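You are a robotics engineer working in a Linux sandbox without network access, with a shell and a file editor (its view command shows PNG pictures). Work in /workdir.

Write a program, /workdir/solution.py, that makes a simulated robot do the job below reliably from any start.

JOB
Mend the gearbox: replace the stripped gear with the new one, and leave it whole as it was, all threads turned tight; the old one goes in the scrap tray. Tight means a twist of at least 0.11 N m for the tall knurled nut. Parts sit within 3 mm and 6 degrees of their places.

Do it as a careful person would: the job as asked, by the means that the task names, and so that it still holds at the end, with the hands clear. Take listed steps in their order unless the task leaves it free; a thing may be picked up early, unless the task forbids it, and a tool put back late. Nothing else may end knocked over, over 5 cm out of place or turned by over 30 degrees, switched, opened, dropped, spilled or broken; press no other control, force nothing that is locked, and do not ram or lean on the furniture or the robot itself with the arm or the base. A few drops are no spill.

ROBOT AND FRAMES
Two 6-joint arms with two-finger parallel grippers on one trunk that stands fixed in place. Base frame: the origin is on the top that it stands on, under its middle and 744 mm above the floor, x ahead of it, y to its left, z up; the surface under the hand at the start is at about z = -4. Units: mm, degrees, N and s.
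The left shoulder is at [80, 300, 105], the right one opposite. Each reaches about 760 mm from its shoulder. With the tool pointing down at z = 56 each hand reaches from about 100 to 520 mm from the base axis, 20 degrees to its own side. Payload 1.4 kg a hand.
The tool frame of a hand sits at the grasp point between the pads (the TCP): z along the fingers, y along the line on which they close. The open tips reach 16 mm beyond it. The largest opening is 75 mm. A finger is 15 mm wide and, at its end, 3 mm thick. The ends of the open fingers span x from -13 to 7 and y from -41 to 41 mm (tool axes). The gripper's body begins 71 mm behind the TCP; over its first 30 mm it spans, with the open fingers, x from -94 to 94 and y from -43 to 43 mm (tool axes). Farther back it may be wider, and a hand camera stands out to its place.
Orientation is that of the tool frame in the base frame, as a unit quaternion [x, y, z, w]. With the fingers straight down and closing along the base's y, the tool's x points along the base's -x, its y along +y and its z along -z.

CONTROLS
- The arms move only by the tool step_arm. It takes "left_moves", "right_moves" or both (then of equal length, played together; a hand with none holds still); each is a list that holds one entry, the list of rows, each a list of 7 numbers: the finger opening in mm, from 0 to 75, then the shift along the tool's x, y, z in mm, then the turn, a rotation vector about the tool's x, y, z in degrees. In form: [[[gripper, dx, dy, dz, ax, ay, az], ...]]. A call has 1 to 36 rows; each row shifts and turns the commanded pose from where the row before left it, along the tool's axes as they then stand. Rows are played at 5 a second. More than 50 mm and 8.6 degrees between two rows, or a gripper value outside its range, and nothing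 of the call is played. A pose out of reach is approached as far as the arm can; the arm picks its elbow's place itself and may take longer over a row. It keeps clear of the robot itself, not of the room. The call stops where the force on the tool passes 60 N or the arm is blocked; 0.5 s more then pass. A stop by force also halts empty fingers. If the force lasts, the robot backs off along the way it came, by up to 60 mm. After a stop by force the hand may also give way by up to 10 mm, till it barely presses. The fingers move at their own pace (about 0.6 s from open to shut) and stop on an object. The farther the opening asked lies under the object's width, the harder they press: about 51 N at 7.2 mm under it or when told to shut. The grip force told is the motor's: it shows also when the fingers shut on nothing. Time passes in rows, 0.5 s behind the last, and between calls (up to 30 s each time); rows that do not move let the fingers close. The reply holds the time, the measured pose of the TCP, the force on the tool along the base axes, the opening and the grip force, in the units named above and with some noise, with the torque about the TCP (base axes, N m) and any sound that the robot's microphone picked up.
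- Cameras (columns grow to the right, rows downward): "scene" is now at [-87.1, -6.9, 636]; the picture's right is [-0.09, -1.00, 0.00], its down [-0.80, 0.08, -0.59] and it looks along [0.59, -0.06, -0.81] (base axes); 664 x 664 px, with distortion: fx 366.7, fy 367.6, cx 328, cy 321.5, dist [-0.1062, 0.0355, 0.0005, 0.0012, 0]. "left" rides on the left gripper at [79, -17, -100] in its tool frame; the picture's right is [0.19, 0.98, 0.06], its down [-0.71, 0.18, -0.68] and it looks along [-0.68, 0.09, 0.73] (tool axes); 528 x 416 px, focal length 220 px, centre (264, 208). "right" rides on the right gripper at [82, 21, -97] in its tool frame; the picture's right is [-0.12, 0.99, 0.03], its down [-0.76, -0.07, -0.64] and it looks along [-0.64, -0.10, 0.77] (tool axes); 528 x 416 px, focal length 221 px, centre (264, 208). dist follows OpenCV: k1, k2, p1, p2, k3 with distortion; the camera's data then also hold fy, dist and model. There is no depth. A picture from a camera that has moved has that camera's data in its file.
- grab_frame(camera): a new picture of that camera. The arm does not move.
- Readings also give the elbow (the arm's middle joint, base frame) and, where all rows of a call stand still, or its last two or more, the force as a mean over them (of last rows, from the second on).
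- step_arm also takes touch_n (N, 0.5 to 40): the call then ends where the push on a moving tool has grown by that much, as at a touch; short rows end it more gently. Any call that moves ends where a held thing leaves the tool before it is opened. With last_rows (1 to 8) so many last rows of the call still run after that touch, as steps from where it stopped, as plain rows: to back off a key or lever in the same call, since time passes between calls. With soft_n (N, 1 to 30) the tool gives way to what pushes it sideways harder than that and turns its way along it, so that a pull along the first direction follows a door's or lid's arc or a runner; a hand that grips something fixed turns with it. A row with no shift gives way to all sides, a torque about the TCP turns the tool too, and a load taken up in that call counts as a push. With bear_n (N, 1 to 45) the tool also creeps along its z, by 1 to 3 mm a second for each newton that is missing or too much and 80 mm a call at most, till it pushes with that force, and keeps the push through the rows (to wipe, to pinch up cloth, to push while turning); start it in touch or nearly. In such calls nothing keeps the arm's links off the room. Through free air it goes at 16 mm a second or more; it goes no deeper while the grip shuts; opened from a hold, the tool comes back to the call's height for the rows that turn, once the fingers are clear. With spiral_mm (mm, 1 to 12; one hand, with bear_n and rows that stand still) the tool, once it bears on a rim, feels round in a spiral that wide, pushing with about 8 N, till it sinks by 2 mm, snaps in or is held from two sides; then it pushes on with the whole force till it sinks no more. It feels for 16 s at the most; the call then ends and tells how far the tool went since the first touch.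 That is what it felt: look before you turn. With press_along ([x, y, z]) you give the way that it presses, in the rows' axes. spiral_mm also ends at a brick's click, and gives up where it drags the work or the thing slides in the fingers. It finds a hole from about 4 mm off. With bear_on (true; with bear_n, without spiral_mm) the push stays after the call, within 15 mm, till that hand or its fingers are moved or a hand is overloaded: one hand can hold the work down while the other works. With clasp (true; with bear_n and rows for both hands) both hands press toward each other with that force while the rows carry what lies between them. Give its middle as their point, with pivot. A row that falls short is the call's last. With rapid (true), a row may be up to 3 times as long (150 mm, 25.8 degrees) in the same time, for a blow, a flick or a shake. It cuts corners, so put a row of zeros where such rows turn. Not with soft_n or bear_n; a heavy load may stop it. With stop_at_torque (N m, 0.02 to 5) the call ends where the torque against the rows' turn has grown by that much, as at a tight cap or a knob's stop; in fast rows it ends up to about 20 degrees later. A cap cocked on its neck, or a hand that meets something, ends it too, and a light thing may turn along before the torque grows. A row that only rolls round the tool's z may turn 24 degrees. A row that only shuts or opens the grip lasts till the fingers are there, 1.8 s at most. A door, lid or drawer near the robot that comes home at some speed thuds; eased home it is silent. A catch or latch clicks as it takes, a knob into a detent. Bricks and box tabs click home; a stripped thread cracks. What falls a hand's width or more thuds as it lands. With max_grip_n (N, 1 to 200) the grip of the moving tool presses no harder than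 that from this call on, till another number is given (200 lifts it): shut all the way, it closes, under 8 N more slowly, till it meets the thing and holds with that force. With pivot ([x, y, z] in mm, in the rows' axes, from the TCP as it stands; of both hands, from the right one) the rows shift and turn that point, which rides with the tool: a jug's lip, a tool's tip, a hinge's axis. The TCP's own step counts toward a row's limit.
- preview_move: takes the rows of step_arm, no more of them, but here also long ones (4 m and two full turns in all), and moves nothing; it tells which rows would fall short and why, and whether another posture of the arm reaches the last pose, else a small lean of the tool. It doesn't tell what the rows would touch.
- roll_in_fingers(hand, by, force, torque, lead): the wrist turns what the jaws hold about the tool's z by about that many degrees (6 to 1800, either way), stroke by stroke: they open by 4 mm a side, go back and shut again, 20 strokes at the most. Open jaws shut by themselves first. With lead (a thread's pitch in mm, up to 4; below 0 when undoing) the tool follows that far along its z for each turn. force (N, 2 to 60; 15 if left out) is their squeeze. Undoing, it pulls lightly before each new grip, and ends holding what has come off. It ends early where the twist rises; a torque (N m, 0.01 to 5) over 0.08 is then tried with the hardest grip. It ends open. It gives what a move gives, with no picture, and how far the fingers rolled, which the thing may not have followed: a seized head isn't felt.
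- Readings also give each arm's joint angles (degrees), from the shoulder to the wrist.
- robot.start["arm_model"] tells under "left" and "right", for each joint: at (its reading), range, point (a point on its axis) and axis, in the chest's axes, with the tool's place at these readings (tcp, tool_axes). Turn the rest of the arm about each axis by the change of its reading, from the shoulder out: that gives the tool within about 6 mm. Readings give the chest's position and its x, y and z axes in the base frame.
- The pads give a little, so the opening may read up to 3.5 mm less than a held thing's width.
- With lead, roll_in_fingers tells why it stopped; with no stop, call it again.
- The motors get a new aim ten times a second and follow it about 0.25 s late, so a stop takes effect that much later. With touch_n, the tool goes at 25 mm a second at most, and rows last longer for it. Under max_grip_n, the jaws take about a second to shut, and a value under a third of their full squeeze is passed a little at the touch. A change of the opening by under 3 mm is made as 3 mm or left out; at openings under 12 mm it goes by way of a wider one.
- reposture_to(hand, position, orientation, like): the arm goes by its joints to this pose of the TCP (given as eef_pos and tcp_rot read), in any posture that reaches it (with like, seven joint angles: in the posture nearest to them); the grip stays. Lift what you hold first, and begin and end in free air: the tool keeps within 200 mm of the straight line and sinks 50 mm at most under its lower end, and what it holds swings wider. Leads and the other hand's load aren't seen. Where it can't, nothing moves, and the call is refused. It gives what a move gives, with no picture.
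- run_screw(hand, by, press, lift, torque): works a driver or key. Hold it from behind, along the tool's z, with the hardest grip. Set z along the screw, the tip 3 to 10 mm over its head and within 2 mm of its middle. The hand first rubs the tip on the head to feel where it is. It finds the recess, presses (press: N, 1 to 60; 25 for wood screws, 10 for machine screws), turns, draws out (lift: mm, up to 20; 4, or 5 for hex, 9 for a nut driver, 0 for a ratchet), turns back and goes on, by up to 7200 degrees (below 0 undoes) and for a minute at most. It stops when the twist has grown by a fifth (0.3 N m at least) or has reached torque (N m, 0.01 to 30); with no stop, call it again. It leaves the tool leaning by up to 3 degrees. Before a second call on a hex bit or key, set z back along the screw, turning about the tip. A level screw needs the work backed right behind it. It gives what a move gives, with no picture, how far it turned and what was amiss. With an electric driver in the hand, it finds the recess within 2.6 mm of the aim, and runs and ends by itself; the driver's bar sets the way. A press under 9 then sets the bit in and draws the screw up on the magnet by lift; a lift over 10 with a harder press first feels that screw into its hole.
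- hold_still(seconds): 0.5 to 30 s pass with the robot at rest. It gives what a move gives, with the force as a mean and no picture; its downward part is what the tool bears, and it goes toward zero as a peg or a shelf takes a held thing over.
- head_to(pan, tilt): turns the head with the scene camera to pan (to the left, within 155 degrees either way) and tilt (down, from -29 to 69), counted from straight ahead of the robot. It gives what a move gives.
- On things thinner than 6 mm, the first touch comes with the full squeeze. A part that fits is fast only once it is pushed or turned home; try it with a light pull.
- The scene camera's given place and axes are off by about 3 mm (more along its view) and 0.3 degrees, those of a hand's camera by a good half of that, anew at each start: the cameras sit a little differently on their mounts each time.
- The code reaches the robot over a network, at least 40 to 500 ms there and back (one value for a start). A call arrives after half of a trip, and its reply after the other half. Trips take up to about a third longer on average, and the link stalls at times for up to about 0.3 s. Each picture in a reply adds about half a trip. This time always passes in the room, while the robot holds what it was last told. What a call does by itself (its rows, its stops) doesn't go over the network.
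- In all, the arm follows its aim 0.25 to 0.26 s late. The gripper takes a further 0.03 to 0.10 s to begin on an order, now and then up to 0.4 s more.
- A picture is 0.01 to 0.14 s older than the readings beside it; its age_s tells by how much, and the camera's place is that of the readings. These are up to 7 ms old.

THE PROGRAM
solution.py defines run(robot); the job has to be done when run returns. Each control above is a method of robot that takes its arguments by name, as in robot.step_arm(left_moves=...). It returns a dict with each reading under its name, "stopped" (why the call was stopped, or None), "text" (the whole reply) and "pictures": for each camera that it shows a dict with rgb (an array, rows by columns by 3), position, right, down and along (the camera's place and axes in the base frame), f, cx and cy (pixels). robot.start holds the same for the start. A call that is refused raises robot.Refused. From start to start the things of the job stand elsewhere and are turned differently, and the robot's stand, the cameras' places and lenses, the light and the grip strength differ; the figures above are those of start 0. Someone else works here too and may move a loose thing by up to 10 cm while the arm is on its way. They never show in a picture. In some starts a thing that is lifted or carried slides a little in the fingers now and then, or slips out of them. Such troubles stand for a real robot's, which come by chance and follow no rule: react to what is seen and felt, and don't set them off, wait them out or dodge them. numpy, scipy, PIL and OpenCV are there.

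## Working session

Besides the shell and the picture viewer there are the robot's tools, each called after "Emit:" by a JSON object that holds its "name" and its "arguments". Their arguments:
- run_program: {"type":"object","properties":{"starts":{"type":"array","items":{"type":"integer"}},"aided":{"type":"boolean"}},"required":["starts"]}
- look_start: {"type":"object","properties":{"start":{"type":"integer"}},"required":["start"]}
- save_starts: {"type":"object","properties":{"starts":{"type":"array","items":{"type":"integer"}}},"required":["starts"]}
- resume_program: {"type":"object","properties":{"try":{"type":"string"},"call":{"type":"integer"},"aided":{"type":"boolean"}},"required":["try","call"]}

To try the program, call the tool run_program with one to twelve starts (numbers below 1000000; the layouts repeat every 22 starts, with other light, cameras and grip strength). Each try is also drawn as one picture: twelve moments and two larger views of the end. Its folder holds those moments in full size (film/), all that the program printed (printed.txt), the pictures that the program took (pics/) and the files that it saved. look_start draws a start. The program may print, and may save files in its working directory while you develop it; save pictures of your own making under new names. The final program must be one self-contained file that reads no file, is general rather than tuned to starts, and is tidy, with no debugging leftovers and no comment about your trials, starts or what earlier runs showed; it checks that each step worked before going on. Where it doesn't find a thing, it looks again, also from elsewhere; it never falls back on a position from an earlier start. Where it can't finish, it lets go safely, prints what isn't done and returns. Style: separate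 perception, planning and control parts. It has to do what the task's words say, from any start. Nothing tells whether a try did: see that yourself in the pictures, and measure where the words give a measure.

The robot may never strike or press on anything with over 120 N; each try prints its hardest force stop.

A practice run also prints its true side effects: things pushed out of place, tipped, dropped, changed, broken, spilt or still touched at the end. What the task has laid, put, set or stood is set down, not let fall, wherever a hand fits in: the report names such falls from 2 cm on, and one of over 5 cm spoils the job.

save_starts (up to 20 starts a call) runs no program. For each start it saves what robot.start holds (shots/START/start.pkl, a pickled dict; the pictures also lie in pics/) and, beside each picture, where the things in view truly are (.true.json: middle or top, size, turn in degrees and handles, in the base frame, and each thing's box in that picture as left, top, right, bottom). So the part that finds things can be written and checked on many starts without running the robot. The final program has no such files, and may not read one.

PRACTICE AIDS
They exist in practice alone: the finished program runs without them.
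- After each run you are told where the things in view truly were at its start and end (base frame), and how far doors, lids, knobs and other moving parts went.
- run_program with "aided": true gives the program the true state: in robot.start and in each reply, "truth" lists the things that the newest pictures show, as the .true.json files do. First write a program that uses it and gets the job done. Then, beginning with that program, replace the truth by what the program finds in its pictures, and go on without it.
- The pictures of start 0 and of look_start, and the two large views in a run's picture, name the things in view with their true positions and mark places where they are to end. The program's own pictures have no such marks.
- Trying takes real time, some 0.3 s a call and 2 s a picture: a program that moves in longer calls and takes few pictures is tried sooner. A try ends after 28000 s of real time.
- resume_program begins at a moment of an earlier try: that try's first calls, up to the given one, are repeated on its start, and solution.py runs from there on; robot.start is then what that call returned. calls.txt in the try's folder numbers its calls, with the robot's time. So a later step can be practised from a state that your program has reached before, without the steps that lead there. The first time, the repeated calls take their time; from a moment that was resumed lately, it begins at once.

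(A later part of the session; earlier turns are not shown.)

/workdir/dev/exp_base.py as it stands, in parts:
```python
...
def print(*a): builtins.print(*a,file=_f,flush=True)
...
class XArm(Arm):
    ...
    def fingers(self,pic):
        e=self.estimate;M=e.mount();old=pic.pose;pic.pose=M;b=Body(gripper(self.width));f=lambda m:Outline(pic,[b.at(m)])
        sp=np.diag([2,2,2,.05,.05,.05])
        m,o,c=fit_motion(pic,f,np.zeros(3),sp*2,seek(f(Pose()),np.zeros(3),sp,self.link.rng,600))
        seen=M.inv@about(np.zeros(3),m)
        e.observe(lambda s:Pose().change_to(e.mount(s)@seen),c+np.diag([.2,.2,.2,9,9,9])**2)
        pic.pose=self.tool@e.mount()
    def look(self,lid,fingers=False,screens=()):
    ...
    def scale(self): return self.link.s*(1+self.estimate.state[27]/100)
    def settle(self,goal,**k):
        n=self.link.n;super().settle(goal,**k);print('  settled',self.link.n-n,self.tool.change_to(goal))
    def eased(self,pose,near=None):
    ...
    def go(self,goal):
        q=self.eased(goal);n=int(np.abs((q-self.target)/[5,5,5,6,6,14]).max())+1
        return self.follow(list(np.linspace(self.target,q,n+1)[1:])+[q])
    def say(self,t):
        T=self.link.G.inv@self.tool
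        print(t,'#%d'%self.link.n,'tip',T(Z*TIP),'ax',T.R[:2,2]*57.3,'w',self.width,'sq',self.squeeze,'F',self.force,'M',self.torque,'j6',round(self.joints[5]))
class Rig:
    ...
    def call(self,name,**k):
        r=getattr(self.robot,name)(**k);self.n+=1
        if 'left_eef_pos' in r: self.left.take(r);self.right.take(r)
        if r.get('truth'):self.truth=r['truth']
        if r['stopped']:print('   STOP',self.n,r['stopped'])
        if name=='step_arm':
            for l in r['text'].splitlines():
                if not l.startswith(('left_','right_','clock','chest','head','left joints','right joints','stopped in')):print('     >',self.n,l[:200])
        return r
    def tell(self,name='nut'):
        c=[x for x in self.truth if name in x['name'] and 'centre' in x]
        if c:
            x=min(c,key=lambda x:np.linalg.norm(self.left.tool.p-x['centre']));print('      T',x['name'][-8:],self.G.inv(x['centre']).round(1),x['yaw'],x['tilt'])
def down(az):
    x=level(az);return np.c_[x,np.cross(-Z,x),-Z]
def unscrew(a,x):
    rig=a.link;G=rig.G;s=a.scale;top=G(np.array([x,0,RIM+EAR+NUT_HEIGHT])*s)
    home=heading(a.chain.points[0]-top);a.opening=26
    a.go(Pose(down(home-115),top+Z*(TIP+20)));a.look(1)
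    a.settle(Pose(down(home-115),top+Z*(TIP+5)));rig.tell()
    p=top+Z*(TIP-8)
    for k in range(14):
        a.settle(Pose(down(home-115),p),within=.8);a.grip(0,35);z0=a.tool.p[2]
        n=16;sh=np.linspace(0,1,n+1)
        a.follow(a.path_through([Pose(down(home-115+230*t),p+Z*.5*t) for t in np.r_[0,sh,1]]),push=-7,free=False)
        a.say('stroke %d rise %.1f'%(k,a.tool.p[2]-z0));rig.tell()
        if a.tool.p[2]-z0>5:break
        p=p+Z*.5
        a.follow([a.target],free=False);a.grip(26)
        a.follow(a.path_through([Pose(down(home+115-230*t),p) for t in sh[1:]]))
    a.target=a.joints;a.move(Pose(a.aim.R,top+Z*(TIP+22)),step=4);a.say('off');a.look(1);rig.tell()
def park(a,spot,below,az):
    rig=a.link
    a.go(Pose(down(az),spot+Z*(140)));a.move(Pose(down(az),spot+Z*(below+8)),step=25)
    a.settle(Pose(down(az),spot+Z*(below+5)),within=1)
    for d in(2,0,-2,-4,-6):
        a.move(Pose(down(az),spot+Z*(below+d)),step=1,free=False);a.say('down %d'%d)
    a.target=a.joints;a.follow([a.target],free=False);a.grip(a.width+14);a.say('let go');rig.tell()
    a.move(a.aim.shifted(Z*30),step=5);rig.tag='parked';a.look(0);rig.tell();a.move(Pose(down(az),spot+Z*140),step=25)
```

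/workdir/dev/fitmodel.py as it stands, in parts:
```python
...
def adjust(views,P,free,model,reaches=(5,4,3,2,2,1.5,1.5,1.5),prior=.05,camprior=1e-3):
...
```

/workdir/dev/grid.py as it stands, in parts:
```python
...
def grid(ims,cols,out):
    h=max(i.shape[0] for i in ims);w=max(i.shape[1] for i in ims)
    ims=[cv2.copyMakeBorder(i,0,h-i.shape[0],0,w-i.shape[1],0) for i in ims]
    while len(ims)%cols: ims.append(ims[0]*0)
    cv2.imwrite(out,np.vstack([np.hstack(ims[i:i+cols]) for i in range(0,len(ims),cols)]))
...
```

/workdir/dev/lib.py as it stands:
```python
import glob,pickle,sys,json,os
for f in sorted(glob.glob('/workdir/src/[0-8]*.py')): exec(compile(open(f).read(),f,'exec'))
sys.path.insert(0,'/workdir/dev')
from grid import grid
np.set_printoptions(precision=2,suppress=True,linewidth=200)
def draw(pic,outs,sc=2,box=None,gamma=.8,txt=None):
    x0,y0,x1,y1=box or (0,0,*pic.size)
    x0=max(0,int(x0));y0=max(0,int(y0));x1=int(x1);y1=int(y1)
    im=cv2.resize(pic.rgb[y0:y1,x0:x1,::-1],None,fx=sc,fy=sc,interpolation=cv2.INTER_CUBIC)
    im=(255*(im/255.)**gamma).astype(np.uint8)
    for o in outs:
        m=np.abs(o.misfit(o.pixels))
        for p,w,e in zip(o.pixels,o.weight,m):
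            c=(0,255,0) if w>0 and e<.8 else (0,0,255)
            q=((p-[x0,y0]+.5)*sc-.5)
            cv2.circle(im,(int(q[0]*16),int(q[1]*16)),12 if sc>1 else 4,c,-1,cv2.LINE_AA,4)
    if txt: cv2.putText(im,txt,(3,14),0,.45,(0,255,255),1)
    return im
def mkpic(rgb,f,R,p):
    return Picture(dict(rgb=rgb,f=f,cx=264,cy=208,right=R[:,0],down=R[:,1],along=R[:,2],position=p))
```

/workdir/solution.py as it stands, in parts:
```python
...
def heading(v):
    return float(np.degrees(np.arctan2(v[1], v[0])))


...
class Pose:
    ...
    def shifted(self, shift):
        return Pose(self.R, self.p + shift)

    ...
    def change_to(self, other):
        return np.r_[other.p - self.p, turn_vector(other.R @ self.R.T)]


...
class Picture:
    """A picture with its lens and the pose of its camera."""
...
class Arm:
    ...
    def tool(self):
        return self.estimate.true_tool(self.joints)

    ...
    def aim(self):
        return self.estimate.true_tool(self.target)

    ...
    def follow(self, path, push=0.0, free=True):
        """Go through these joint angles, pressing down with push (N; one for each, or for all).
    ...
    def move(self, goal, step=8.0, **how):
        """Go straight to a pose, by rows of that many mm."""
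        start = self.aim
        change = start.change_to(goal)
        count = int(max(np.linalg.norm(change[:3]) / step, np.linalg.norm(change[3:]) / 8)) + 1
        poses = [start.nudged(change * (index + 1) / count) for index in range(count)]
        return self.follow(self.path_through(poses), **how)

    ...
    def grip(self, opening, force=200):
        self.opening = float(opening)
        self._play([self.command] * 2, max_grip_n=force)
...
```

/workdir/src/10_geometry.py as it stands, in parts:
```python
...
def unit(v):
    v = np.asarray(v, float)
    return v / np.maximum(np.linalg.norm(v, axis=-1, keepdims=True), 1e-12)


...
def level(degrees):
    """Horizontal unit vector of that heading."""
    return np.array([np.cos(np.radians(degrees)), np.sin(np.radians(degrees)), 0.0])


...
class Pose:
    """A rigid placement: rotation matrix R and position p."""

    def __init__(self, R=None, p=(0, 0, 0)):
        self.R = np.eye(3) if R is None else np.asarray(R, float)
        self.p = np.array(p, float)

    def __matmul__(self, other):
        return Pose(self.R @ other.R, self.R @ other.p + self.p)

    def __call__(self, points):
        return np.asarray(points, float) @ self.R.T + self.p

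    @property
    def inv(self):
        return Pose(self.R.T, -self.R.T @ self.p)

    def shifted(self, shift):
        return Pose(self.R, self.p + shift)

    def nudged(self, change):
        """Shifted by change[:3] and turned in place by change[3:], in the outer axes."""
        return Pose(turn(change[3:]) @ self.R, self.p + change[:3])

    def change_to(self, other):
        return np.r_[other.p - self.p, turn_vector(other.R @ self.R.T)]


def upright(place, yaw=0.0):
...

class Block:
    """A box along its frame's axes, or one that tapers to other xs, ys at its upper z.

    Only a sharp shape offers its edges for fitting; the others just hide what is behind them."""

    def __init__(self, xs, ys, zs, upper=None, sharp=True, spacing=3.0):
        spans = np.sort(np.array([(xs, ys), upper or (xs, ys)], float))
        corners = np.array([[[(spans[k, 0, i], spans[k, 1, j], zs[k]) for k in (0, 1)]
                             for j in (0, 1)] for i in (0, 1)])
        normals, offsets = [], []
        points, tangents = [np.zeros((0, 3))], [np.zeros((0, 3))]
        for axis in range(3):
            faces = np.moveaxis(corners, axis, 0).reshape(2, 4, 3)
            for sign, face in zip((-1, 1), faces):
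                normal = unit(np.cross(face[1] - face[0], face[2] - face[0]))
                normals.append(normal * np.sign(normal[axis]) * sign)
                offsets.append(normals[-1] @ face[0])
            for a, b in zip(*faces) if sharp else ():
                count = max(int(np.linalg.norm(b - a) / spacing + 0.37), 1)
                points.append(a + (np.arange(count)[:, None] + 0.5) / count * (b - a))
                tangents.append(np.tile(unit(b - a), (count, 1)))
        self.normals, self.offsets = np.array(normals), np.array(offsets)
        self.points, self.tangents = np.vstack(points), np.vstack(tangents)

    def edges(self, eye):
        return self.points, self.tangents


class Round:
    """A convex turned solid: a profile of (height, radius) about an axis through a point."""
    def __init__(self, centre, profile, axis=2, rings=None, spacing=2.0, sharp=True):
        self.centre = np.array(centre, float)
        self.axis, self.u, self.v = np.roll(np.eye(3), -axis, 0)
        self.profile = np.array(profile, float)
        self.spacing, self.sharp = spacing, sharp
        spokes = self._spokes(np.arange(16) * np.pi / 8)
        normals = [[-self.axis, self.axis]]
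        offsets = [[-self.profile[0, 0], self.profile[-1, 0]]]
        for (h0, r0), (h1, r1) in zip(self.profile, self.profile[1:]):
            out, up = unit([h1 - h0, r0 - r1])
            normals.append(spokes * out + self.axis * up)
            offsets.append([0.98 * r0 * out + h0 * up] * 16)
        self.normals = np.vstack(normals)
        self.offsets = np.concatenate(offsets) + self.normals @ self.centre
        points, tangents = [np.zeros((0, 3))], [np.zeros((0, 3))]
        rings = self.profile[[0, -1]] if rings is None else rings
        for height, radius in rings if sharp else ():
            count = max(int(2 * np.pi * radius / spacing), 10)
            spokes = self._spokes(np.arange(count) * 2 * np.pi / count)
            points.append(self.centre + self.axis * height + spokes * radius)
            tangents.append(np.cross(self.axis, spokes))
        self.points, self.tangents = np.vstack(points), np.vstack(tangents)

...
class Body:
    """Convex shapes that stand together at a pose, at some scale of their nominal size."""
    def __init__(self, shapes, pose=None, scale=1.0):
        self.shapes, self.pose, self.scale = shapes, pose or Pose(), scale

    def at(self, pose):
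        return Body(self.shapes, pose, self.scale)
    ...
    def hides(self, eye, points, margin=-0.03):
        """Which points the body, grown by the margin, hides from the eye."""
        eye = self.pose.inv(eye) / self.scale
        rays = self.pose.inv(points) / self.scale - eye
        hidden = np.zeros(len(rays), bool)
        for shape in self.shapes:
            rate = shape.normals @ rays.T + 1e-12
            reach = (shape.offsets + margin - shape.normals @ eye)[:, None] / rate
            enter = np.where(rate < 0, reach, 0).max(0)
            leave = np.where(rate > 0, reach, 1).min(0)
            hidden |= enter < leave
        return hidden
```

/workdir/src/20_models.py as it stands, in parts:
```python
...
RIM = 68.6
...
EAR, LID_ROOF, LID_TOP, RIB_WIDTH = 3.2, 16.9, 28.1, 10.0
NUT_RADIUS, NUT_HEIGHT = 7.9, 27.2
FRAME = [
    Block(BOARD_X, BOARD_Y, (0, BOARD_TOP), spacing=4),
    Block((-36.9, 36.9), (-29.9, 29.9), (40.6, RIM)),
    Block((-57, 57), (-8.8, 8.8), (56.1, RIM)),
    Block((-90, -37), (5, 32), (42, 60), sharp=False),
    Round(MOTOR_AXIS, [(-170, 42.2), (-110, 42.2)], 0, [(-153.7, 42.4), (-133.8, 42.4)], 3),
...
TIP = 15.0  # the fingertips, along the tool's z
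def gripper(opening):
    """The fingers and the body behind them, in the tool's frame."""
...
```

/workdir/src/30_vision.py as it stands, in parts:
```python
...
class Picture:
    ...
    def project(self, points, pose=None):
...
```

View /workdir/dev/a.png

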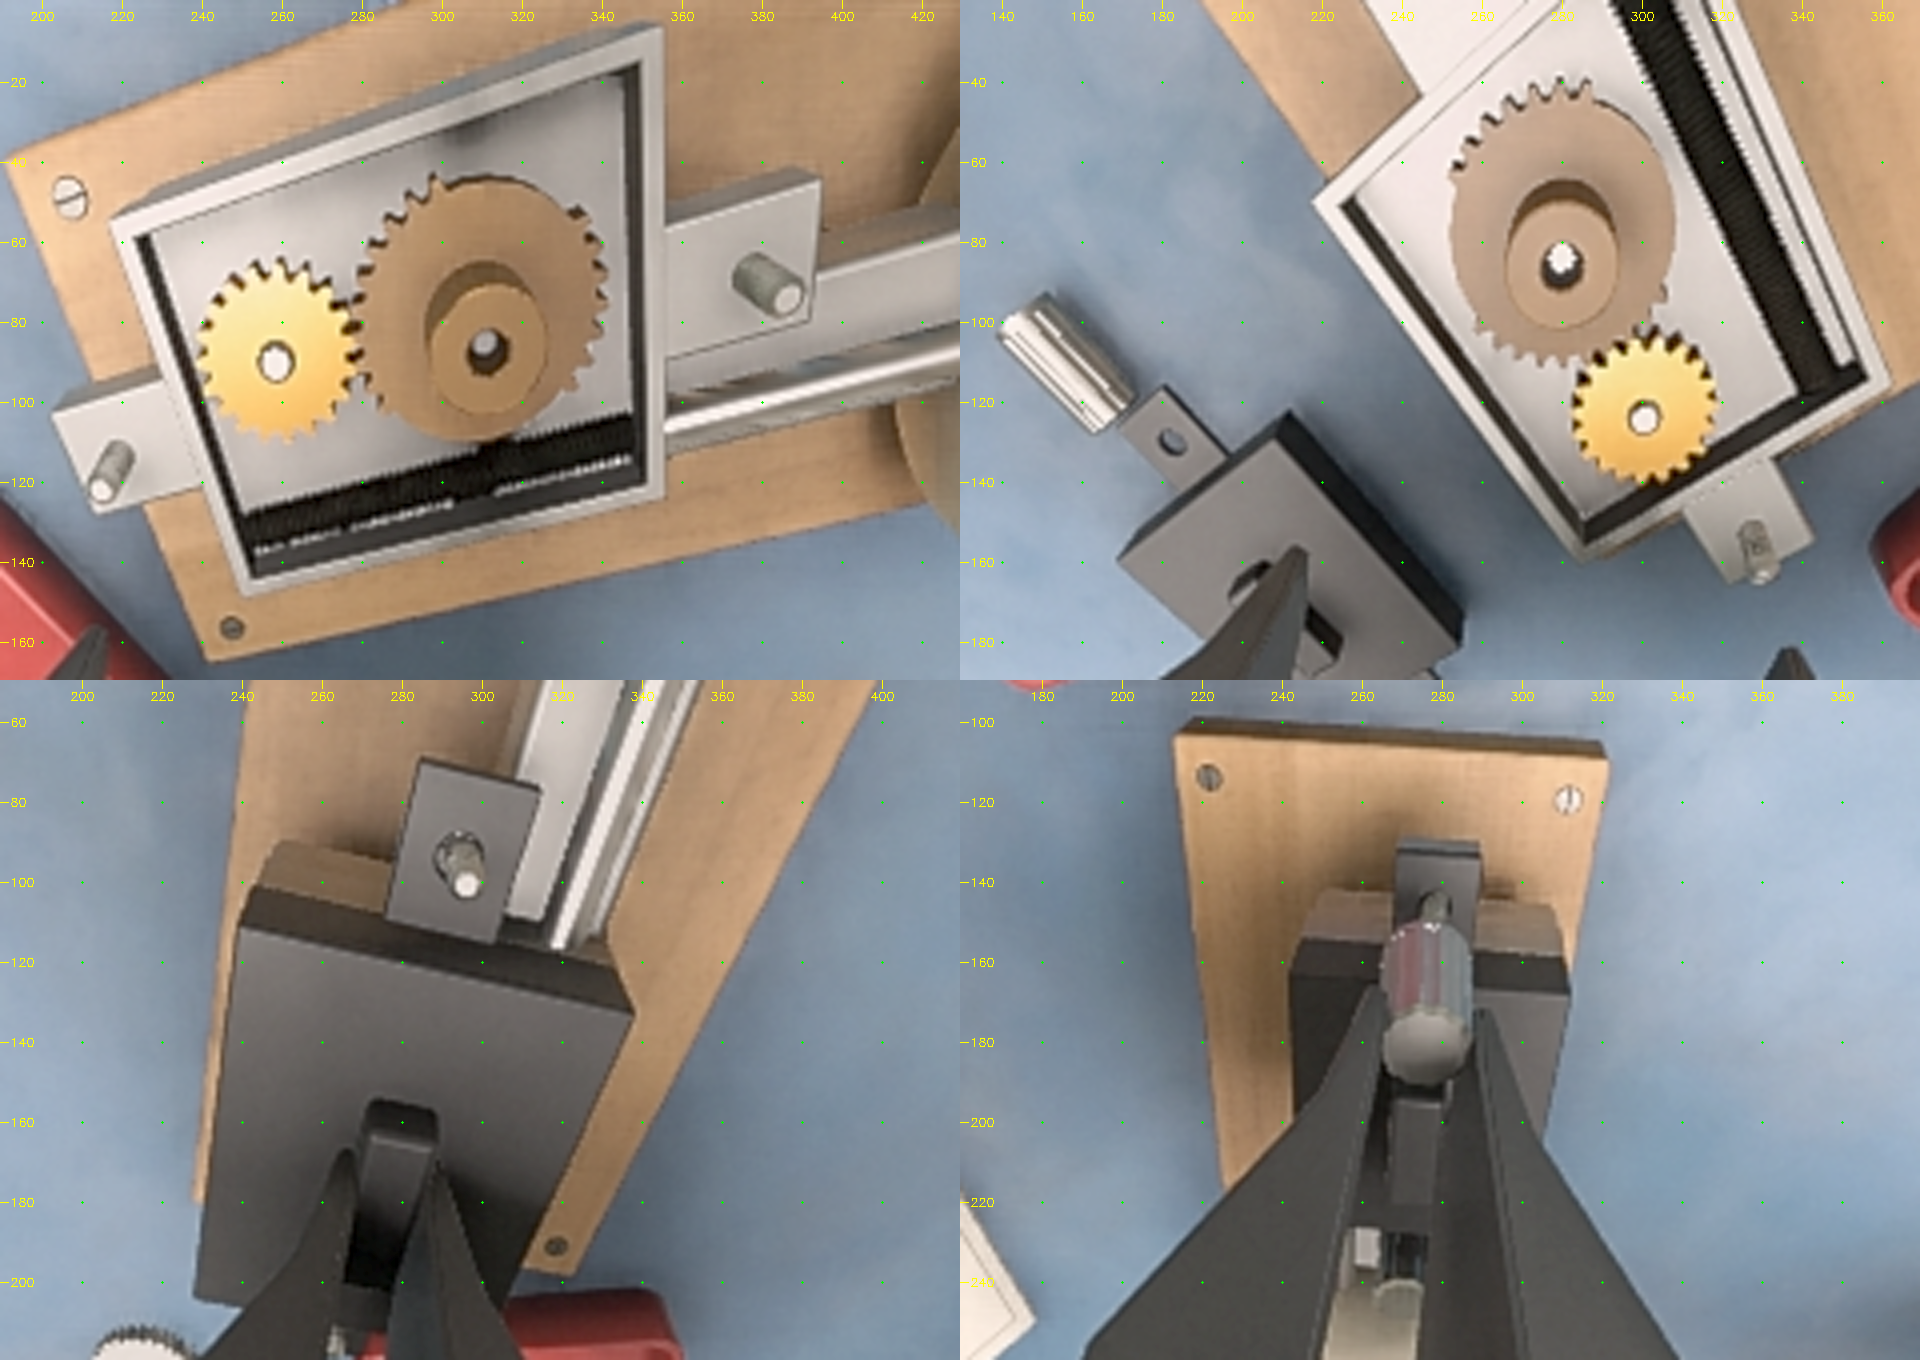

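```bash
cd /workdir/dev && cat fitmodel.py fit2.py
```

```text
from lib import *
P0=dict(bx0=-176,bx1=63,by0=-38,by1=68,bz=13,si=8.5,sr=3.3,lx=35.2,ly=28.2,lz1=83,lz0=66,hz0=39,nz=96.5,nz0=69.5,nr=7.5,ex=56.7,ey=9,ez=69,gz0=56,rx=14.6,ry=4.8,rz=95,
  my=17,mz=58,mr=40,mx0=-160,mx1=-98,mx2=-82,mr2=25,b0=-137,b1=-121)
def model(p):
    g=type('g',(),p)
    fixed=[Block((g.bx0,g.bx1),(g.by0,g.by1),(0,g.bz),spacing=4),Block((-g.lx,g.lx),(-g.ly,g.ly),(g.hz0,g.lz0)),Block((-g.ex,g.ex),(-g.ey,g.ey),(g.gz0,g.lz0))]
    fixed+=[Round((x,y,g.bz),[(0,g.sr),(.5,g.sr)],rings=[(.5,g.sr)]) for x in(g.bx0+g.si,g.bx1-g.si) for y in(g.by0+g.si,g.by1-g.si)]
    fixed+=[Round((0,g.my,g.mz),[(g.mx0,g.mr),(g.mx1,g.mr)],axis=0,rings=[(g.b0,g.mr),(g.b1,g.mr)],spacing=3),Round((0,g.my,g.mz),[(g.mx0-10,g.mr-12),(g.mx0,g.mr-1),(g.mx1,g.mr-1),(g.mx2,g.mr2)],axis=0,sharp=False)]
    lid=[Block((-g.lx,g.lx),(-g.ly,g.ly),(g.lz0,g.lz1)),Block((-g.ex,g.ex),(-g.ey,g.ey),(g.lz0,g.ez)),Block((-g.rx,g.rx),(-g.ry,g.ry),(g.lz1,g.rz))]
    nuts=[Round((x,0,0),[(g.nz0,g.nr),(g.nz,g.nr)]) for x in(-46,46)]
    return fixed+lid+nuts
def hand(w):
    S=[Block((-35,35),(-95,95),(-130,-66),sharp=False)]
    for s in(-1,1):
        S+=[Block((-8,8),(s*w/2,s*(w/2+6)),(0,16),sharp=False),Block((-14,14),(s*w/2,s*(w/2+16)),(-30,0),sharp=False),Block((-20,20),(s*w/2,s*(w/2+28)),(-70,-30),sharp=False)]
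    return S

rng=np.random.default_rng(0)
def locate(pic,T,bodies,screens,sd=(7,7,7,3.5,3.5,3.5),n=3):
    # returns the corrected tool pose
    spread=np.diag(sd).astype(float);best=None
    f=lambda m:Outline(pic,[b.at(m@b.pose) for b in bodies],screens)
    for i in range(n):
        m=seek(f(Pose()),T.p,spread,rng)
        m,o,c=fit_motion(pic,f,T.p,spread,m)
        if best is None or o.agreement()>best[1].agreement(): best=m,o,c
    D=about(T.p,best[0]).inv
    pic.pose=D@pic.pose
    return D@T,best[1],best[2]
def adjust(views,P,free,model,reaches=(5,4,3,2,2,1.5,1.5,1.5),prior=.05,camprior=1e-3):
    # views: dict(pic,G,s,screens(in camera frame),kw)
    P=dict(P)
    for reach in reaches:
        n=len(free);N=n+6*len(views);H=np.eye(N)*camprior;H[:n,:n]=np.eye(n)*prior;g=np.zeros(N);cache={}
        for i,v in enumerate(views):
            pic=v['pic'];kw=v.get('kw',())
            if kw not in cache: cache[kw]=[model(P,*kw)]+[model({**P,k:P[k]+1e-4},*kw) for k in free]
            ms=cache[kw]
            o=Outline(pic,[Body(ms[0],v['G'],v['s'])],[b.at(pic.pose@b.pose) for b in v['screens']]+v.get('wscreens',[])).match(reach);v['o']=o
            r=o.misfit(o.pixels);J=np.zeros((len(o),n+6))
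            for j,k in enumerate(free):
                J[:,j]=(o.misfit(pic.project(Body(ms[j+1],v['G'],v['s']).edges(pic.pose.p)[0][o.index]))-r)*1e4
            for j in range(6): J[:,n+j]=(o.misfit(pic.project(o.points,pic.pose.nudged(np.eye(6)[j]*1e-3)))-r)*1e3*(not v.get('fix'))
            w=o.weight/(1+(r/(.45*reach))**2)**2
            ix=np.r_[np.arange(n),n+6*i+np.arange(6)].astype(int)
            H[np.ix_(ix,ix)]+=J.T@(w[:,None]*J);g[ix]-=J.T@(w*r)
        d=np.linalg.solve(H,g)
        for j,k in enumerate(free):P[k]+=d[j]
        for i,v in enumerate(views): v['pic'].pose=v['pic'].pose.nudged(d[n+6*i:n+6*i+6])
    sd=np.sqrt(np.diag(np.linalg.inv(H)))[:n]*.4
    print(','.join(f'{k}={P[k]:.2f}' for k in free));print('sd',{k:round(float(x),2) for k,x in zip(free,sd) if x>.15})
    return P
if __name__=='__main__':
    L=pickle.load(open('/workdir/runs/003_start0/log.pkl','rb'))
    G=upright([326.4,124,-4],-96.5);s=.985
    views=[]
    for k,a,r in L:
        if k!='pic':last=r;continue
        if a!='left':continue
        pic=Picture(r['pictures']['left']);T=Pose(Rotation.from_quat(last['left_tcp_rot']).as_matrix(),last['left_eef_pos'])
        M=T.inv@pic.pose
        Tt,o,c=locate(pic,T,[Body(model(P0),G,s)],[Body(hand(75),T)])
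        print(T.change_to(Tt),o.agreement())
        views.append(dict(pic=pic,G=G,s=s,screens=[Body(hand(75),M.inv)],T=T,M=M))
    free=[k for k in P0 if k not in('mx0','mx1','mx2','mr2')]
    P=adjust(views,P0,free,model,(6,6,5,5,4,4,3,3,3))
    P=adjust(views,P,free,model)
    for v in views: print(v['T'].change_to(v['pic'].pose@v['M'].inv),v['o'].agreement())
    grid([draw(v['pic'],[v['o']],2,(140,0,500,250)) for v in views[1:] if v is not views[2] and v is not views[7]],2,'/workdir/dev/a.png')
from fitmodel import *
P0=dict(bx0=-181,bx1=65,by0=-40,by1=69,bz=17,si=9,sr=3.2,lx=37,ly=30,hx=37,hy=30,lz1=87,lz0=69,hz0=41,nz=101,nz0=73,nr=7.8,ex=59,ey=9,gx=59,gy=9,ez=73,gz0=57,rx=15.4,ry=5.1,rz=99,
  my=20,mz=60,mr=42,br=42.4,mx0=-170,mx1=-110,mx2=-90,mr2=25,b0=-153,b1=-133)
def model(p,nuts=True):
    g=type('g',(),p)
    fixed=[Block((g.bx0,g.bx1),(g.by0,g.by1),(0,g.bz),spacing=4),Block((-g.hx,g.hx),(-g.hy,g.hy),(g.hz0,g.lz0)),Block((-g.gx,g.gx),(-g.gy,g.gy),(g.gz0,g.lz0))]
    fixed+=[Round((x,y,g.bz),[(0,g.sr),(.5,g.sr)],rings=[(.5,g.sr)]) for x in(g.bx0+g.si,g.bx1-g.si) for y in(g.by0+g.si,g.by1-g.si)]
    fixed+=[Round((0,g.my,g.mz),[(g.mx0,g.mr),(g.mx1,g.mr)],axis=0,rings=[(g.b0,g.br),(g.b1,g.br)],spacing=3),Round((0,g.my,g.mz),[(g.mx0-10,g.mr-12),(g.mx0,g.mr-1),(g.mx1,g.mr-1),(g.mx2,g.mr2)],axis=0,sharp=False),Block((-90,-37),(5,32),(42,60),sharp=False)]
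    lid=[Block((-g.lx,g.lx),(-g.ly,g.ly),(g.lz0,g.lz1)),Block((-g.ex,g.ex),(-g.ey,g.ey),(g.lz0,g.ez)),Block((-g.rx,g.rx),(-g.ry,g.ry),(g.lz1,g.rz))]
    nuts=[Round((x,0,0),[(g.nz0,g.nr),(g.nz,g.nr)],sharp=nuts) for x in(-48,48)]
    return fixed+lid+nuts
def truthG(t):
    g=lambda n:[x for x in t if x['name']==n]
    l=g('gearbox lid')[0];n=g('tall knurled nut')
    c=np.mean([x['centre'] for x in [l]+n],0);c[2]=g('scrap tray')[0]['foot_top_z'][0]
    return upright(c,l['yaw']),l['size'][0]/118
if __name__=='__main__':
  views=[]
  for st in (0,2,4,5,13,22):
    L=pickle.load(open(f'/workdir/runs/004_start{st}/log.pkl','rb'))
    G,s=truthG(L[0][2]['truth']);ag=[]
    for k,a,r in L:
        if k!='pic':last=r;continue
        if a=='scene':continue
        pic=Picture(r['pictures'][a]);T=Pose(Rotation.from_quat(last[a+'_tcp_rot']).as_matrix(),last[a+'_eef_pos'])
        M=T.inv@pic.pose;w=last[a+'_width'];read=pic.pose
        Tt,o,c=locate(pic,T,[Body(model(P0),G,s)],[Body(hand(w),T)],n=2)
        ag.append((round(o.agreement(),2)));pic._edge_maps=None;pic.tone=pic.tone.astype(np.float32)
        views.append(dict(pic=pic,G=G,s=s,screens=[Body(hand(w),M.inv)],T=T,M=M,st=st,arm=a,last=last,read=read,kw=(st in(0,2,22),),ag=o.agreement(),start={k:v for k,v in L[0][2].items() if k!='pictures'}))
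    print(st,ag)
  views=[v for v in views if v['ag']>.5]
  free=[k for k in P0 if k not in('mx0','mx1','mx2','mr2','lx')]
  P=adjust(views,P0,free,model,(3,3,2,2,2,1.5,1.5,1.5,1.5,1.5))
  P=adjust(views,P,free,model,(1.5,)*6)
  print(np.mean([v['o'].agreement() for v in views]))
  for v in views: v['pic'].tone=None;v.pop('o')
  pickle.dump((P,views),open('views.pkl','wb'))
```

```bash
cd /workdir && python3 - <<'E'
import re
p='src/10_geometry.py';s=open(p).read()
s=s.replace('''class Block:
''','''class Wire:
    """A closed line through some corners: it shows as an edge, and hides nothing."""

    normals = None

    def __init__(self, corners, spacing=3.0):
        corners = np.array(corners, float)
        self.points, self.tangents = along_lines(corners, np.roll(corners, -1, 0), spacing)

    def edges(self, eye):
        return self.points, self.tangents


def ring(centre, radius, count=14):
    return Wire([centre + level(360 * k / count) * radius / np.cos(np.pi / count)
                 for k in range(count)])


def rectangle(half_x, half_y, height):
    return Wire([(x * half_x, y * half_y, height) for x, y in ((1, 1), (-1, 1), (-1, -1), (1, -1))])


class Block:
''',1)
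s=s.replace('''class Wire:''','''def along_lines(starts, ends, spacing):
    """Points spread along straight lines, and the lines' directions there."""
    points, tangents = [np.zeros((0, 3))], [np.zeros((0, 3))]
    for a, b in zip(starts, ends):
        count = max(int(np.linalg.norm(b - a) / spacing + 0.37), 1)
        points.append(a + (np.arange(count)[:, None] + 0.5) / count * (b - a))
        tangents.append(np.tile(unit(b - a), (count, 1)))
    return np.vstack(points), np.vstack(tangents)


class Wire:''',1)
a=s.index("        normals, offsets = [], []\n        points, tangents");b=s.index("    def edges(self, eye):",a)
s=s[:a]+'''        normals, offsets, lines = [], [], []
        for axis in range(3):
            faces = np.moveaxis(corners, axis, 0).reshape(2, 4, 3)
            for sign, face in zip((-1, 1), faces):
                normal = unit(np.cross(face[1] - face[0], face[2] - face[0]))
                normals.append(normal * np.sign(normal[axis]) * sign)
                offsets.append(normals[-1] @ face[0])
            lines.append(faces)
        self.normals, self.offsets = np.array(normals) if solid else None, np.array(offsets)
        starts, ends = np.concatenate(lines, 1)
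        self.points, self.tangents = along_lines(starts if sharp else [], ends, spacing)
        self.hull = np.vstack([corners.reshape(8, 3), along_lines(starts, ends, 10)[0]])

'''+s[b:]
s=s.replace("upper=None, sharp=True, spacing=3.0)","upper=None, sharp=True, solid=True, spacing=3.0)")
s=s.replace("Only a sharp shape offers its edges for fitting; the others just hide what is behind them.","Only a sharp shape offers its edges for fitting; only a solid one hides what is behind it.")
s=s.replace('''        self.shapes, self.pose, self.scale = shapes, pose or Pose(), scale
''','''        self.shapes, self.pose, self.scale = shapes, pose or Pose(), scale
        self.solids = [shape for shape in shapes if shape.normals is not None]
''')
s=s.replace('''        for shape in self.shapes:
            rate''','''        for shape in self.solids:
            rate''')
s=s.replace('''        self.offsets = np.concatenate(offsets) + self.normals @ self.centre
''','''        self.offsets = np.concatenate(offsets) + self.normals @ self.centre
        self.hull = np.vstack([self.centre + self.axis * h + spokes * r for h, r in self.profile])
''')
s+='''
    @property
    def hull(self):
        """Points all over the body's corners and edges."""
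        return self.pose(np.vstack([shape.hull for shape in self.solids]) * self.scale)

    def distance(self, points):
        """About how far each point lies outside the body; never more than it truly does."""
        local = self.pose.inv(points) / self.scale
        return self.scale * np.min([(local @ shape.normals.T - shape.offsets).max(-1)
                                    for shape in self.solids], 0)

    def gap_to(self, other):
        return float(min(self.distance(other.hull).min(), other.distance(self.hull).min()))
'''
open(p,'w').write(s)
E
cd dev && cat > fit3.py <<'E'
from fitmodel import *
P0=dict(ix=34.2,iy=27.2,hx=36.9,hy=29.9,rim=68.6,gx=57,gy=8.8,sx=48,sr=2.4,sz=80,cx=-10.5,cy=0,dz=64,hr=8,hz=81,br=2.8,px=19,py=0,pz=64,pr=2.4,rr=16,shz=76,shr=2.5)
def model(p,gear=True):
    g=type('g',(),p)
    F=[FRAME[0],*FRAME[3:],Block((-g.hx,g.hx),(-g.hy,g.hy),(40.6,g.rim),solid=False),rectangle(g.ix,g.iy,g.rim),Block((-36.8,36.8),(-29.8,29.8),(41,57),sharp=False)]
    for s in(-1,1):
        F+=[Block((s*34.5,s*36.8),(-29.8,29.8),(41,68.5),sharp=False),Block((-36.8,36.8),(s*27.5,s*29.8),(41,68.5),sharp=False),Block((s*36,s*g.gx),(-g.gy,g.gy),(56.1,g.rim-.2)),Round((s*g.sx,0,0),[(68,g.sr),(g.sz,g.sr)],spacing=1.5)]
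    if gear:F+=[Round((g.cx,g.cy,0),[(g.dz,g.hr),(g.hz,g.hr)]),ring(np.array([g.cx,g.cy,g.hz]),g.br),ring(np.array([g.cx,g.cy,g.dz]),g.rr,40)]
    F+=[ring(np.array([g.px,g.py,g.pz]),g.pr)]
    return F
def load(run,cond=lambda v:True):
    out=[]
    for v in pickle.load(open(f'/workdir/runs/{run}/views.pkl','rb')):
        if not cond(v):continue
        pic=mkpic(v['rgb'],v['f'],*v['cam']);T=Pose(*v['tool'])
        out.append(dict(v,pic=pic,G=Pose(*v['G']),T=T,screens=[Body(gripper(v['w']),pic.pose.inv@T)]))
    return out
if __name__=='__main__':
    views=load('009_start0',lambda v:v['tag']=='open')
    P=adjust(views,P0,[k for k in P0 if k not in('shz','shr','hx','hy','rim')],model,(5,5,4,4,3,3,2,2))
    P=adjust(views,P,[k for k in P0 if k not in('shz','shr')],model,(2,2,1.5,1.5,1.5,1.5))
    ims=[]
    for v in views[1::2][:4]:
        c=v['pic'].project(v['G'](Z*65));ims.append(draw(v['pic'],[v['o']],4,(c[0]-110,c[1]-80,c[0]+110,c[1]+80)))
    grid(ims,2,'a.png')
E
python3 fit3.py
```

```text
ix=34.23,iy=27.22,gx=56.68,gy=8.52,sx=47.92,sr=2.47,sz=82.93,cx=-10.98,cy=-2.98,dz=65.89,hr=7.70,hz=82.04,br=2.82,px=18.67,py=1.55,pz=65.13,pr=4.98,rr=17.19
sd {'pz': 0.35}
ix=34.49,iy=27.40,hx=36.91,hy=29.91,rim=66.79,gx=57.07,gy=8.60,sx=48.22,sr=2.47,sz=81.77,cx=-11.03,cy=-3.05,dz=64.71,hr=7.77,hz=80.49,br=2.85,px=18.24,py=1.53,pz=64.30,pr=5.17,rr=17.20
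sd {'sz': 0.16, 'pz': 0.35}
```

View /workdir/dev/a.png

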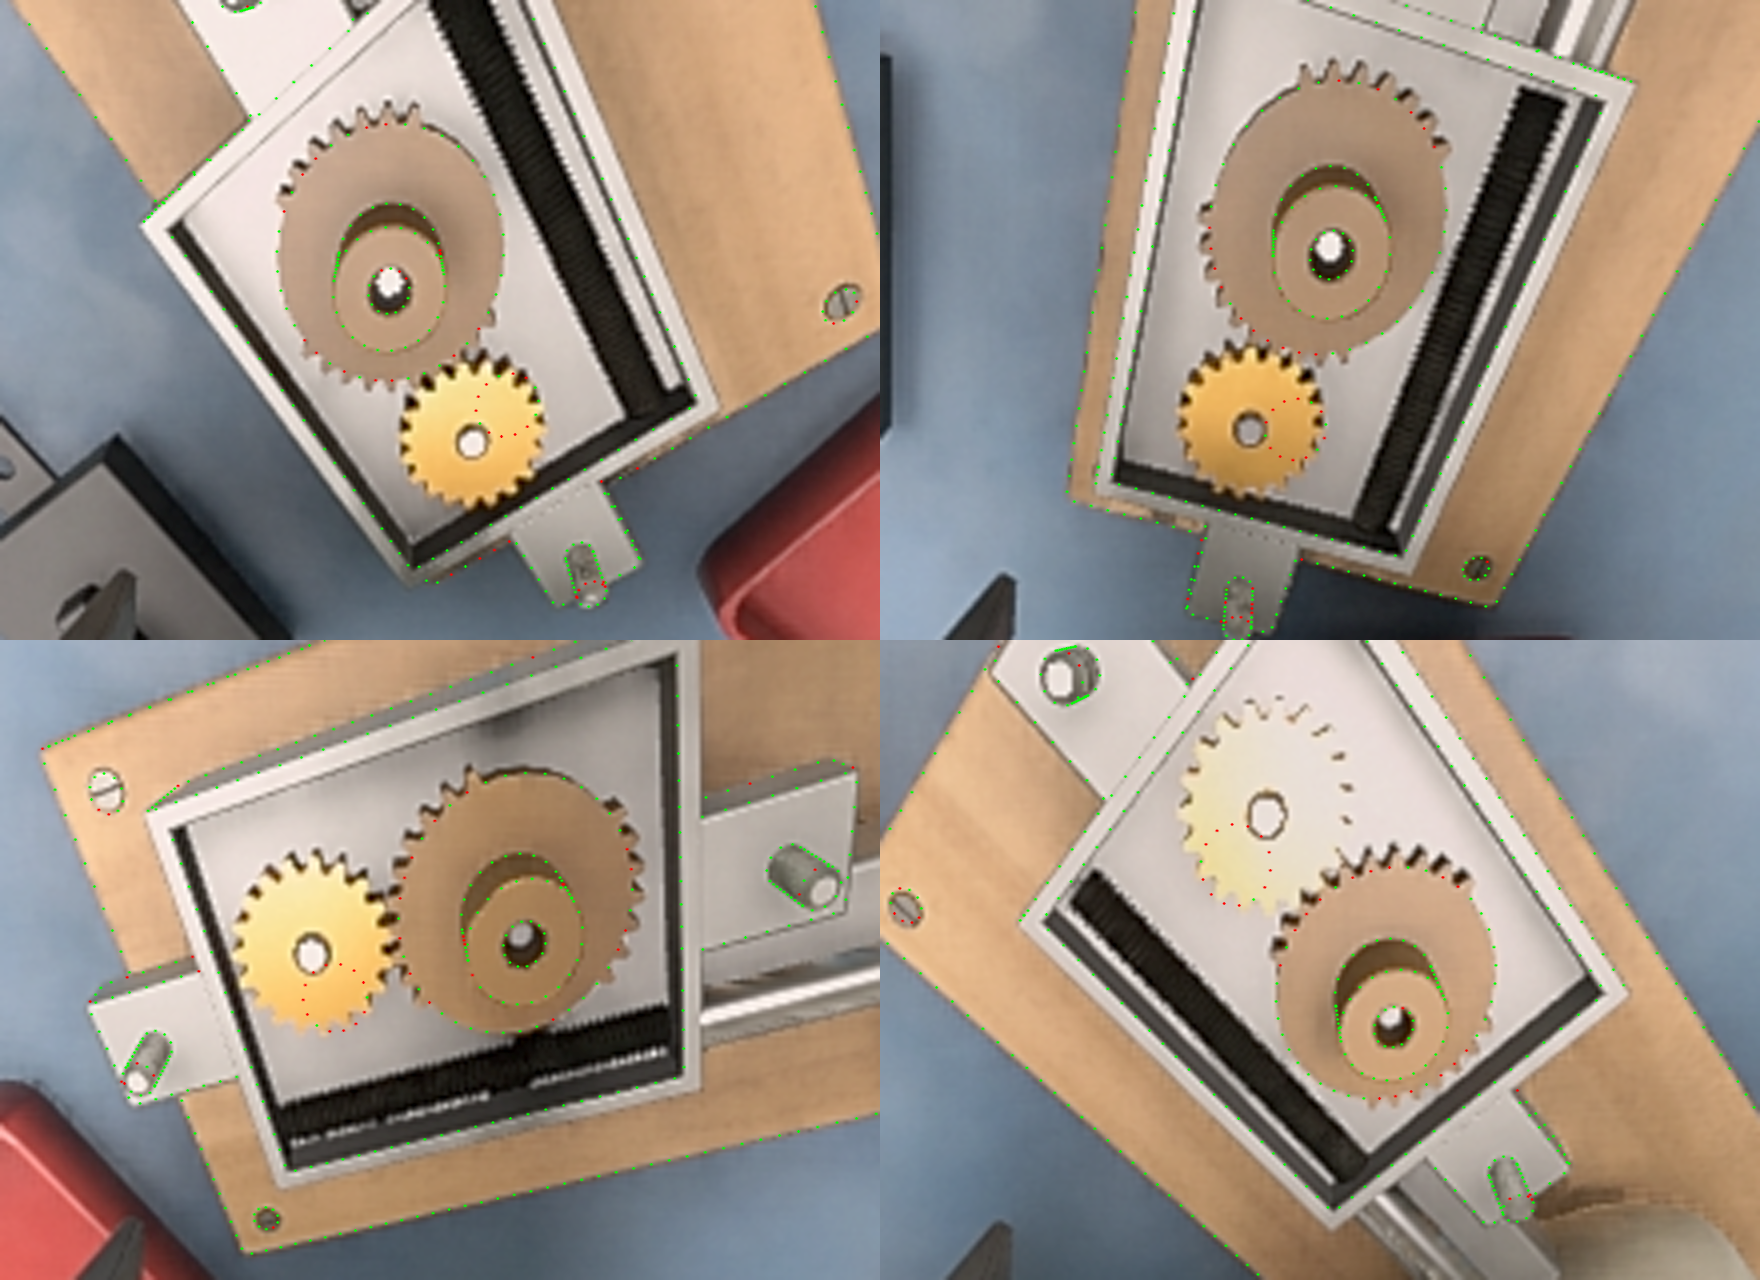

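```bash
cd /workdir && python3 - <<'E'
p='src/20_models.py';s=open(p).read()
s=s.replace('''    Block((-36.9, 36.9), (-29.9, 29.9), (40.6, RIM)),
    Block((-57, 57), (-8.8, 8.8), (56.1, RIM)),
''','''    Block((-36.9, 36.9), (-29.9, 29.9), (40.6, RIM)), rectangle(34.3, 27.3, RIM),
    Block((-57, 57), (-8.8, 8.8), (56.1, RIM - 0.2)),
''')
open(p,'w').write(s)
p='dev/exp_base.py';s=open(p).read()
s=s.replace("a.settle(Pose(down(home-115),p),within=.8);a.grip(0,35);z0=a.tool.p[2]","a.settle(Pose(down(home-115),p),within=.6);a.grip(0);z0=a.tool.p[2];a.held=a.tool.inv(p-Z*(TIP-8+NUT_HEIGHT*s))")
s=s.replace("        a.say('stroke %d rise %.1f'%(k,a.tool.p[2]-z0));rig.tell()\n","")
s=s.replace("a.say('off');","a.say('off %d'%k);")
s=s.replace("n=self.link.n;super().settle(goal,**k);print('  settled',self.link.n-n,self.tool.change_to(goal))","n=self.link.n;super().settle(goal,**k)")
s=s.replace("for d in(2,0,-2,-4,-6):","for d in(-4,):")
s=s.replace("if not l.startswith((","if not l.startswith(('xx',")
s=s.replace("    def settle(self,goal,**k):","    def follow(self,path,**k):\n        q0=self.joints;r=super().follow(path,**k);self.link.log.append((k.get('free',True),len(path),q0,self.target,self.lead,self.joints));return r\n    def settle(self,goal,**k):")
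open(p,'w').write(s)
E
cat > dev/exp3.py <<'E'
def probe(a,seat,clear,depth,name,offs=(0,.6,1.2,1.8,2.6)):
    for ax in(0,1):
        for o in offs[ax:]:
            g=seat.shifted(seat.R[:,ax]*o)
            a.move(g.shifted(Z*(clear+3)),step=3);a.settle(g.shifted(Z*clear),within=.35);d0=seat.inv(a.tool.p)
            a.move(g.shifted(Z*(clear-depth)),step=1,free=False);d1=seat.inv(a.tool.p)
            print(name,ax,o,'from',d0,'to',d1,'F',a.force,a.width);a.link.tell(name)
            a.target=a.joints;a.move(g.shifted(Z*(clear+2)),step=2,free=False)
def run(robot):
  rig=Rig(robot)
  try:
    a=rig.left;G=rig.G;yaw=heading(G.R@X)
    a.fingers(Picture(robot.start['pictures']['left']))
    a.move(a.aim.shifted([-20,0,35]))
    home=heading(a.chain.points[0]-G.p);rig.tag='whole'
    for az,off in((60,[-20,-30,150]),(-50,[20,-10,145]),(0,[30,0,140])):
        a.go(Pose(down(home+az),G(off)));a.look(1,True)
    for x,spot in((48,[-70,-125,0]),(-48,[-130,-115,0])):
        rig.tag='nut';unscrew(a,x);sp=G(spot)
        if x>0:
            R=down(home);seat=Pose(R,G(np.array([x,0,RIM+EAR])*a.scale)-R@a.held)
            a.go(seat.shifted(Z*18));a.look(1);probe(a,seat,12,9,'nut');a.move(seat.shifted(Z*30));a.look(1)
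        park(a,sp,TIP-8+NUT_HEIGHT*a.scale,yaw+180)
    s=a.scale;a.opening=30;az=yaw+180
    top=G(Z*(RIM+LID_TOP)*s);rig.tag='lid on'
    a.go(Pose(down(az),top+Z*(TIP+15)));a.look(1)
    a.settle(Pose(down(az),top+Z*(TIP-8)));a.grip(0);a.say('lid');a.look(1);seat=a.tool
    a.move(seat.shifted(Z*18),step=2,free=False);rig.tag='lid up';a.look(0);probe(a,seat,16,10,'lid');a.move(seat.shifted(Z*35))
    sp=G([-100,-190,0]);park(a,sp,TIP-8+LID_TOP*s,az);rig.tell('lid')
    a.opening=75;rig.tag='open'
    for az in(-100,0,100):
        R=down(home+az);a.go(Pose(R,G([0,0,115])-R@X*25));a.look(0,True)
    top=G(np.array([-11,-3,82])*a.scale);a.opening=28
    a.go(Pose(down(home),top+Z*(TIP+12)));a.look(0);a.settle(Pose(down(home),top+Z*(TIP-12)));a.grip(0);a.say('gear');seat=a.tool
    for i in range(5):a.move(a.aim.shifted(Z*6),step=2,free=False);a.say('lift');rig.tell('stripped')
    rig.tag='gear up';a.look(0);probe(a,seat,23,12,'stripped');a.move(seat.shifted(Z*40))
    park(a,G([30,-150,0]),TIP-12+24*s,yaw+180);rig.tell('stripped')
    a.opening=75;rig.tag='empty'
    for az in(-110,-60,0,60,110):
      for off in([-20,0,130],[0,0,100]):
        R=down(home+az);a.go(Pose(R,G(off)-R@X*(25 if off[2]<110 else 10)));a.look(0,True)
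  finally: pickle.dump(rig.views,open('views.pkl','wb'));pickle.dump(rig.log,open('log.pkl','wb'))
E
cat src/[0-8]*.py dev/exp_base.py dev/exp3.py > solution.py
```

```text
(no output)
```

Emit:
{"name": "run_program", "arguments": {"starts": [7,12,21], "aided": true}}

```text
start 7: the program ran to its end; ended at 774 s after 533 calls; force stops 0; side effects: none; picture: runs/010_start7/film.png
truly, at the start (base frame, mm): new gear middle [367.0, 88.0, 5.0], turned 80.0 degrees; gearbox lid middle [269.0, 116.0, 76.0], turned -91.0 degrees; tall knurled nut middle [270.0, 163.0, 79.0], turned -91.0 degrees; tall knurled nut middle [267.0, 68.0, 79.0], turned -91.0 degrees; scrap top [369.0, -94.0, -3.0], turned -91.0 degrees; scrap tray middle [369.0, -94.0, 6.0], turned -91.0 degrees; gearbox leaflet middle [557.0, 73.0, 127.0], turned -98.0 degrees
truly, at the end (base frame, mm):

start 12: the program ran to its end; ended at 764 s after 524 calls; force stops 0; side effects: none; picture: runs/010_start12/film.png
truly, at the start (base frame, mm): new gear middle [155.0, -85.0, 7.0], turned -167.0 degrees; gearbox lid middle [321.0, 111.0, 75.0], turned -89.0 degrees; tall knurled nut middle [320.0, 157.0, 78.0], turned -89.0 degrees; tall knurled nut middle [321.0, 66.0, 78.0], turned 13.0 degrees; scrap top [418.0, -108.0, -1.0], turned -88.0 degrees; scrap tray middle [418.0, -108.0, 9.0], turned -88.0 degrees; gearbox leaflet middle [601.0, 163.0, 122.0], turned -84.0 degrees
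truly, at the end (base frame, mm): new gear middle [155.0, -85.0, 7.0], turned -167.0 degrees; gearbox lid middle [153.0, 218.0, 10.0], turned -127.0 degrees; tall knurled nut middle [202.0, 242.0, 9.0], turned -123.0 degrees; tall knurled nut middle [194.0, 179.0, 9.0], turned 120.0 degrees; stripped gear middle [171.0, 83.0, 7.0], turned -141.0 degrees; scrap top [418.0, -108.0, -1.0], turned -88.0 degrees; scrap tray middle [418.0, -108.0, 9.0], turned -88.0 degrees; gearbox leaflet middle [601.0, 163.0, 122.0], turned -84.0 degrees

start 21: the program ran to its end; ended at 582 s after 460 calls; force stops 0; side effects: none; picture: runs/010_start21/film.png
truly, at the start (base frame, mm): new gear middle [230.0, -135.0, 2.0], turned -112.0 degrees; gearbox lid middle [280.0, 121.0, 69.0], turned -91.0 degrees; tall knurled nut middle [281.0, 166.0, 73.0], turned 14.0 degrees; tall knurled nut middle [280.0, 76.0, 73.0], turned 127.0 degrees; scrap top [318.0, -15.0, -6.0], turned 102.0 degrees; gearbox leaflet middle [518.0, 52.0, 117.0], turned -82.0 degrees; scrap tray middle [318.0, -15.0, 4.0], turned 102.0 degrees
truly, at the end (base frame, mm): new gear middle [230.0, -135.0, 2.0], turned -112.0 degrees; gearbox lid middle [131.0, 212.0, 7.0], turned -111.0 degrees; tall knurled nut middle [166.0, 253.0, 4.0], turned -118.0 degrees; tall knurled nut middle [157.0, 193.0, 4.0], turned 134.0 degrees; stripped gear middle [131.0, 94.0, 2.0], turned -141.0 degrees; scrap top [318.0, -15.0, -6.0], turned 102.0 degrees; scrap tray middle [318.0, -15.0, 4.0], turned 102.0 degrees; gearbox leaflet middle [518.0, 52.0, 117.0], turned -82.0 degrees
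```

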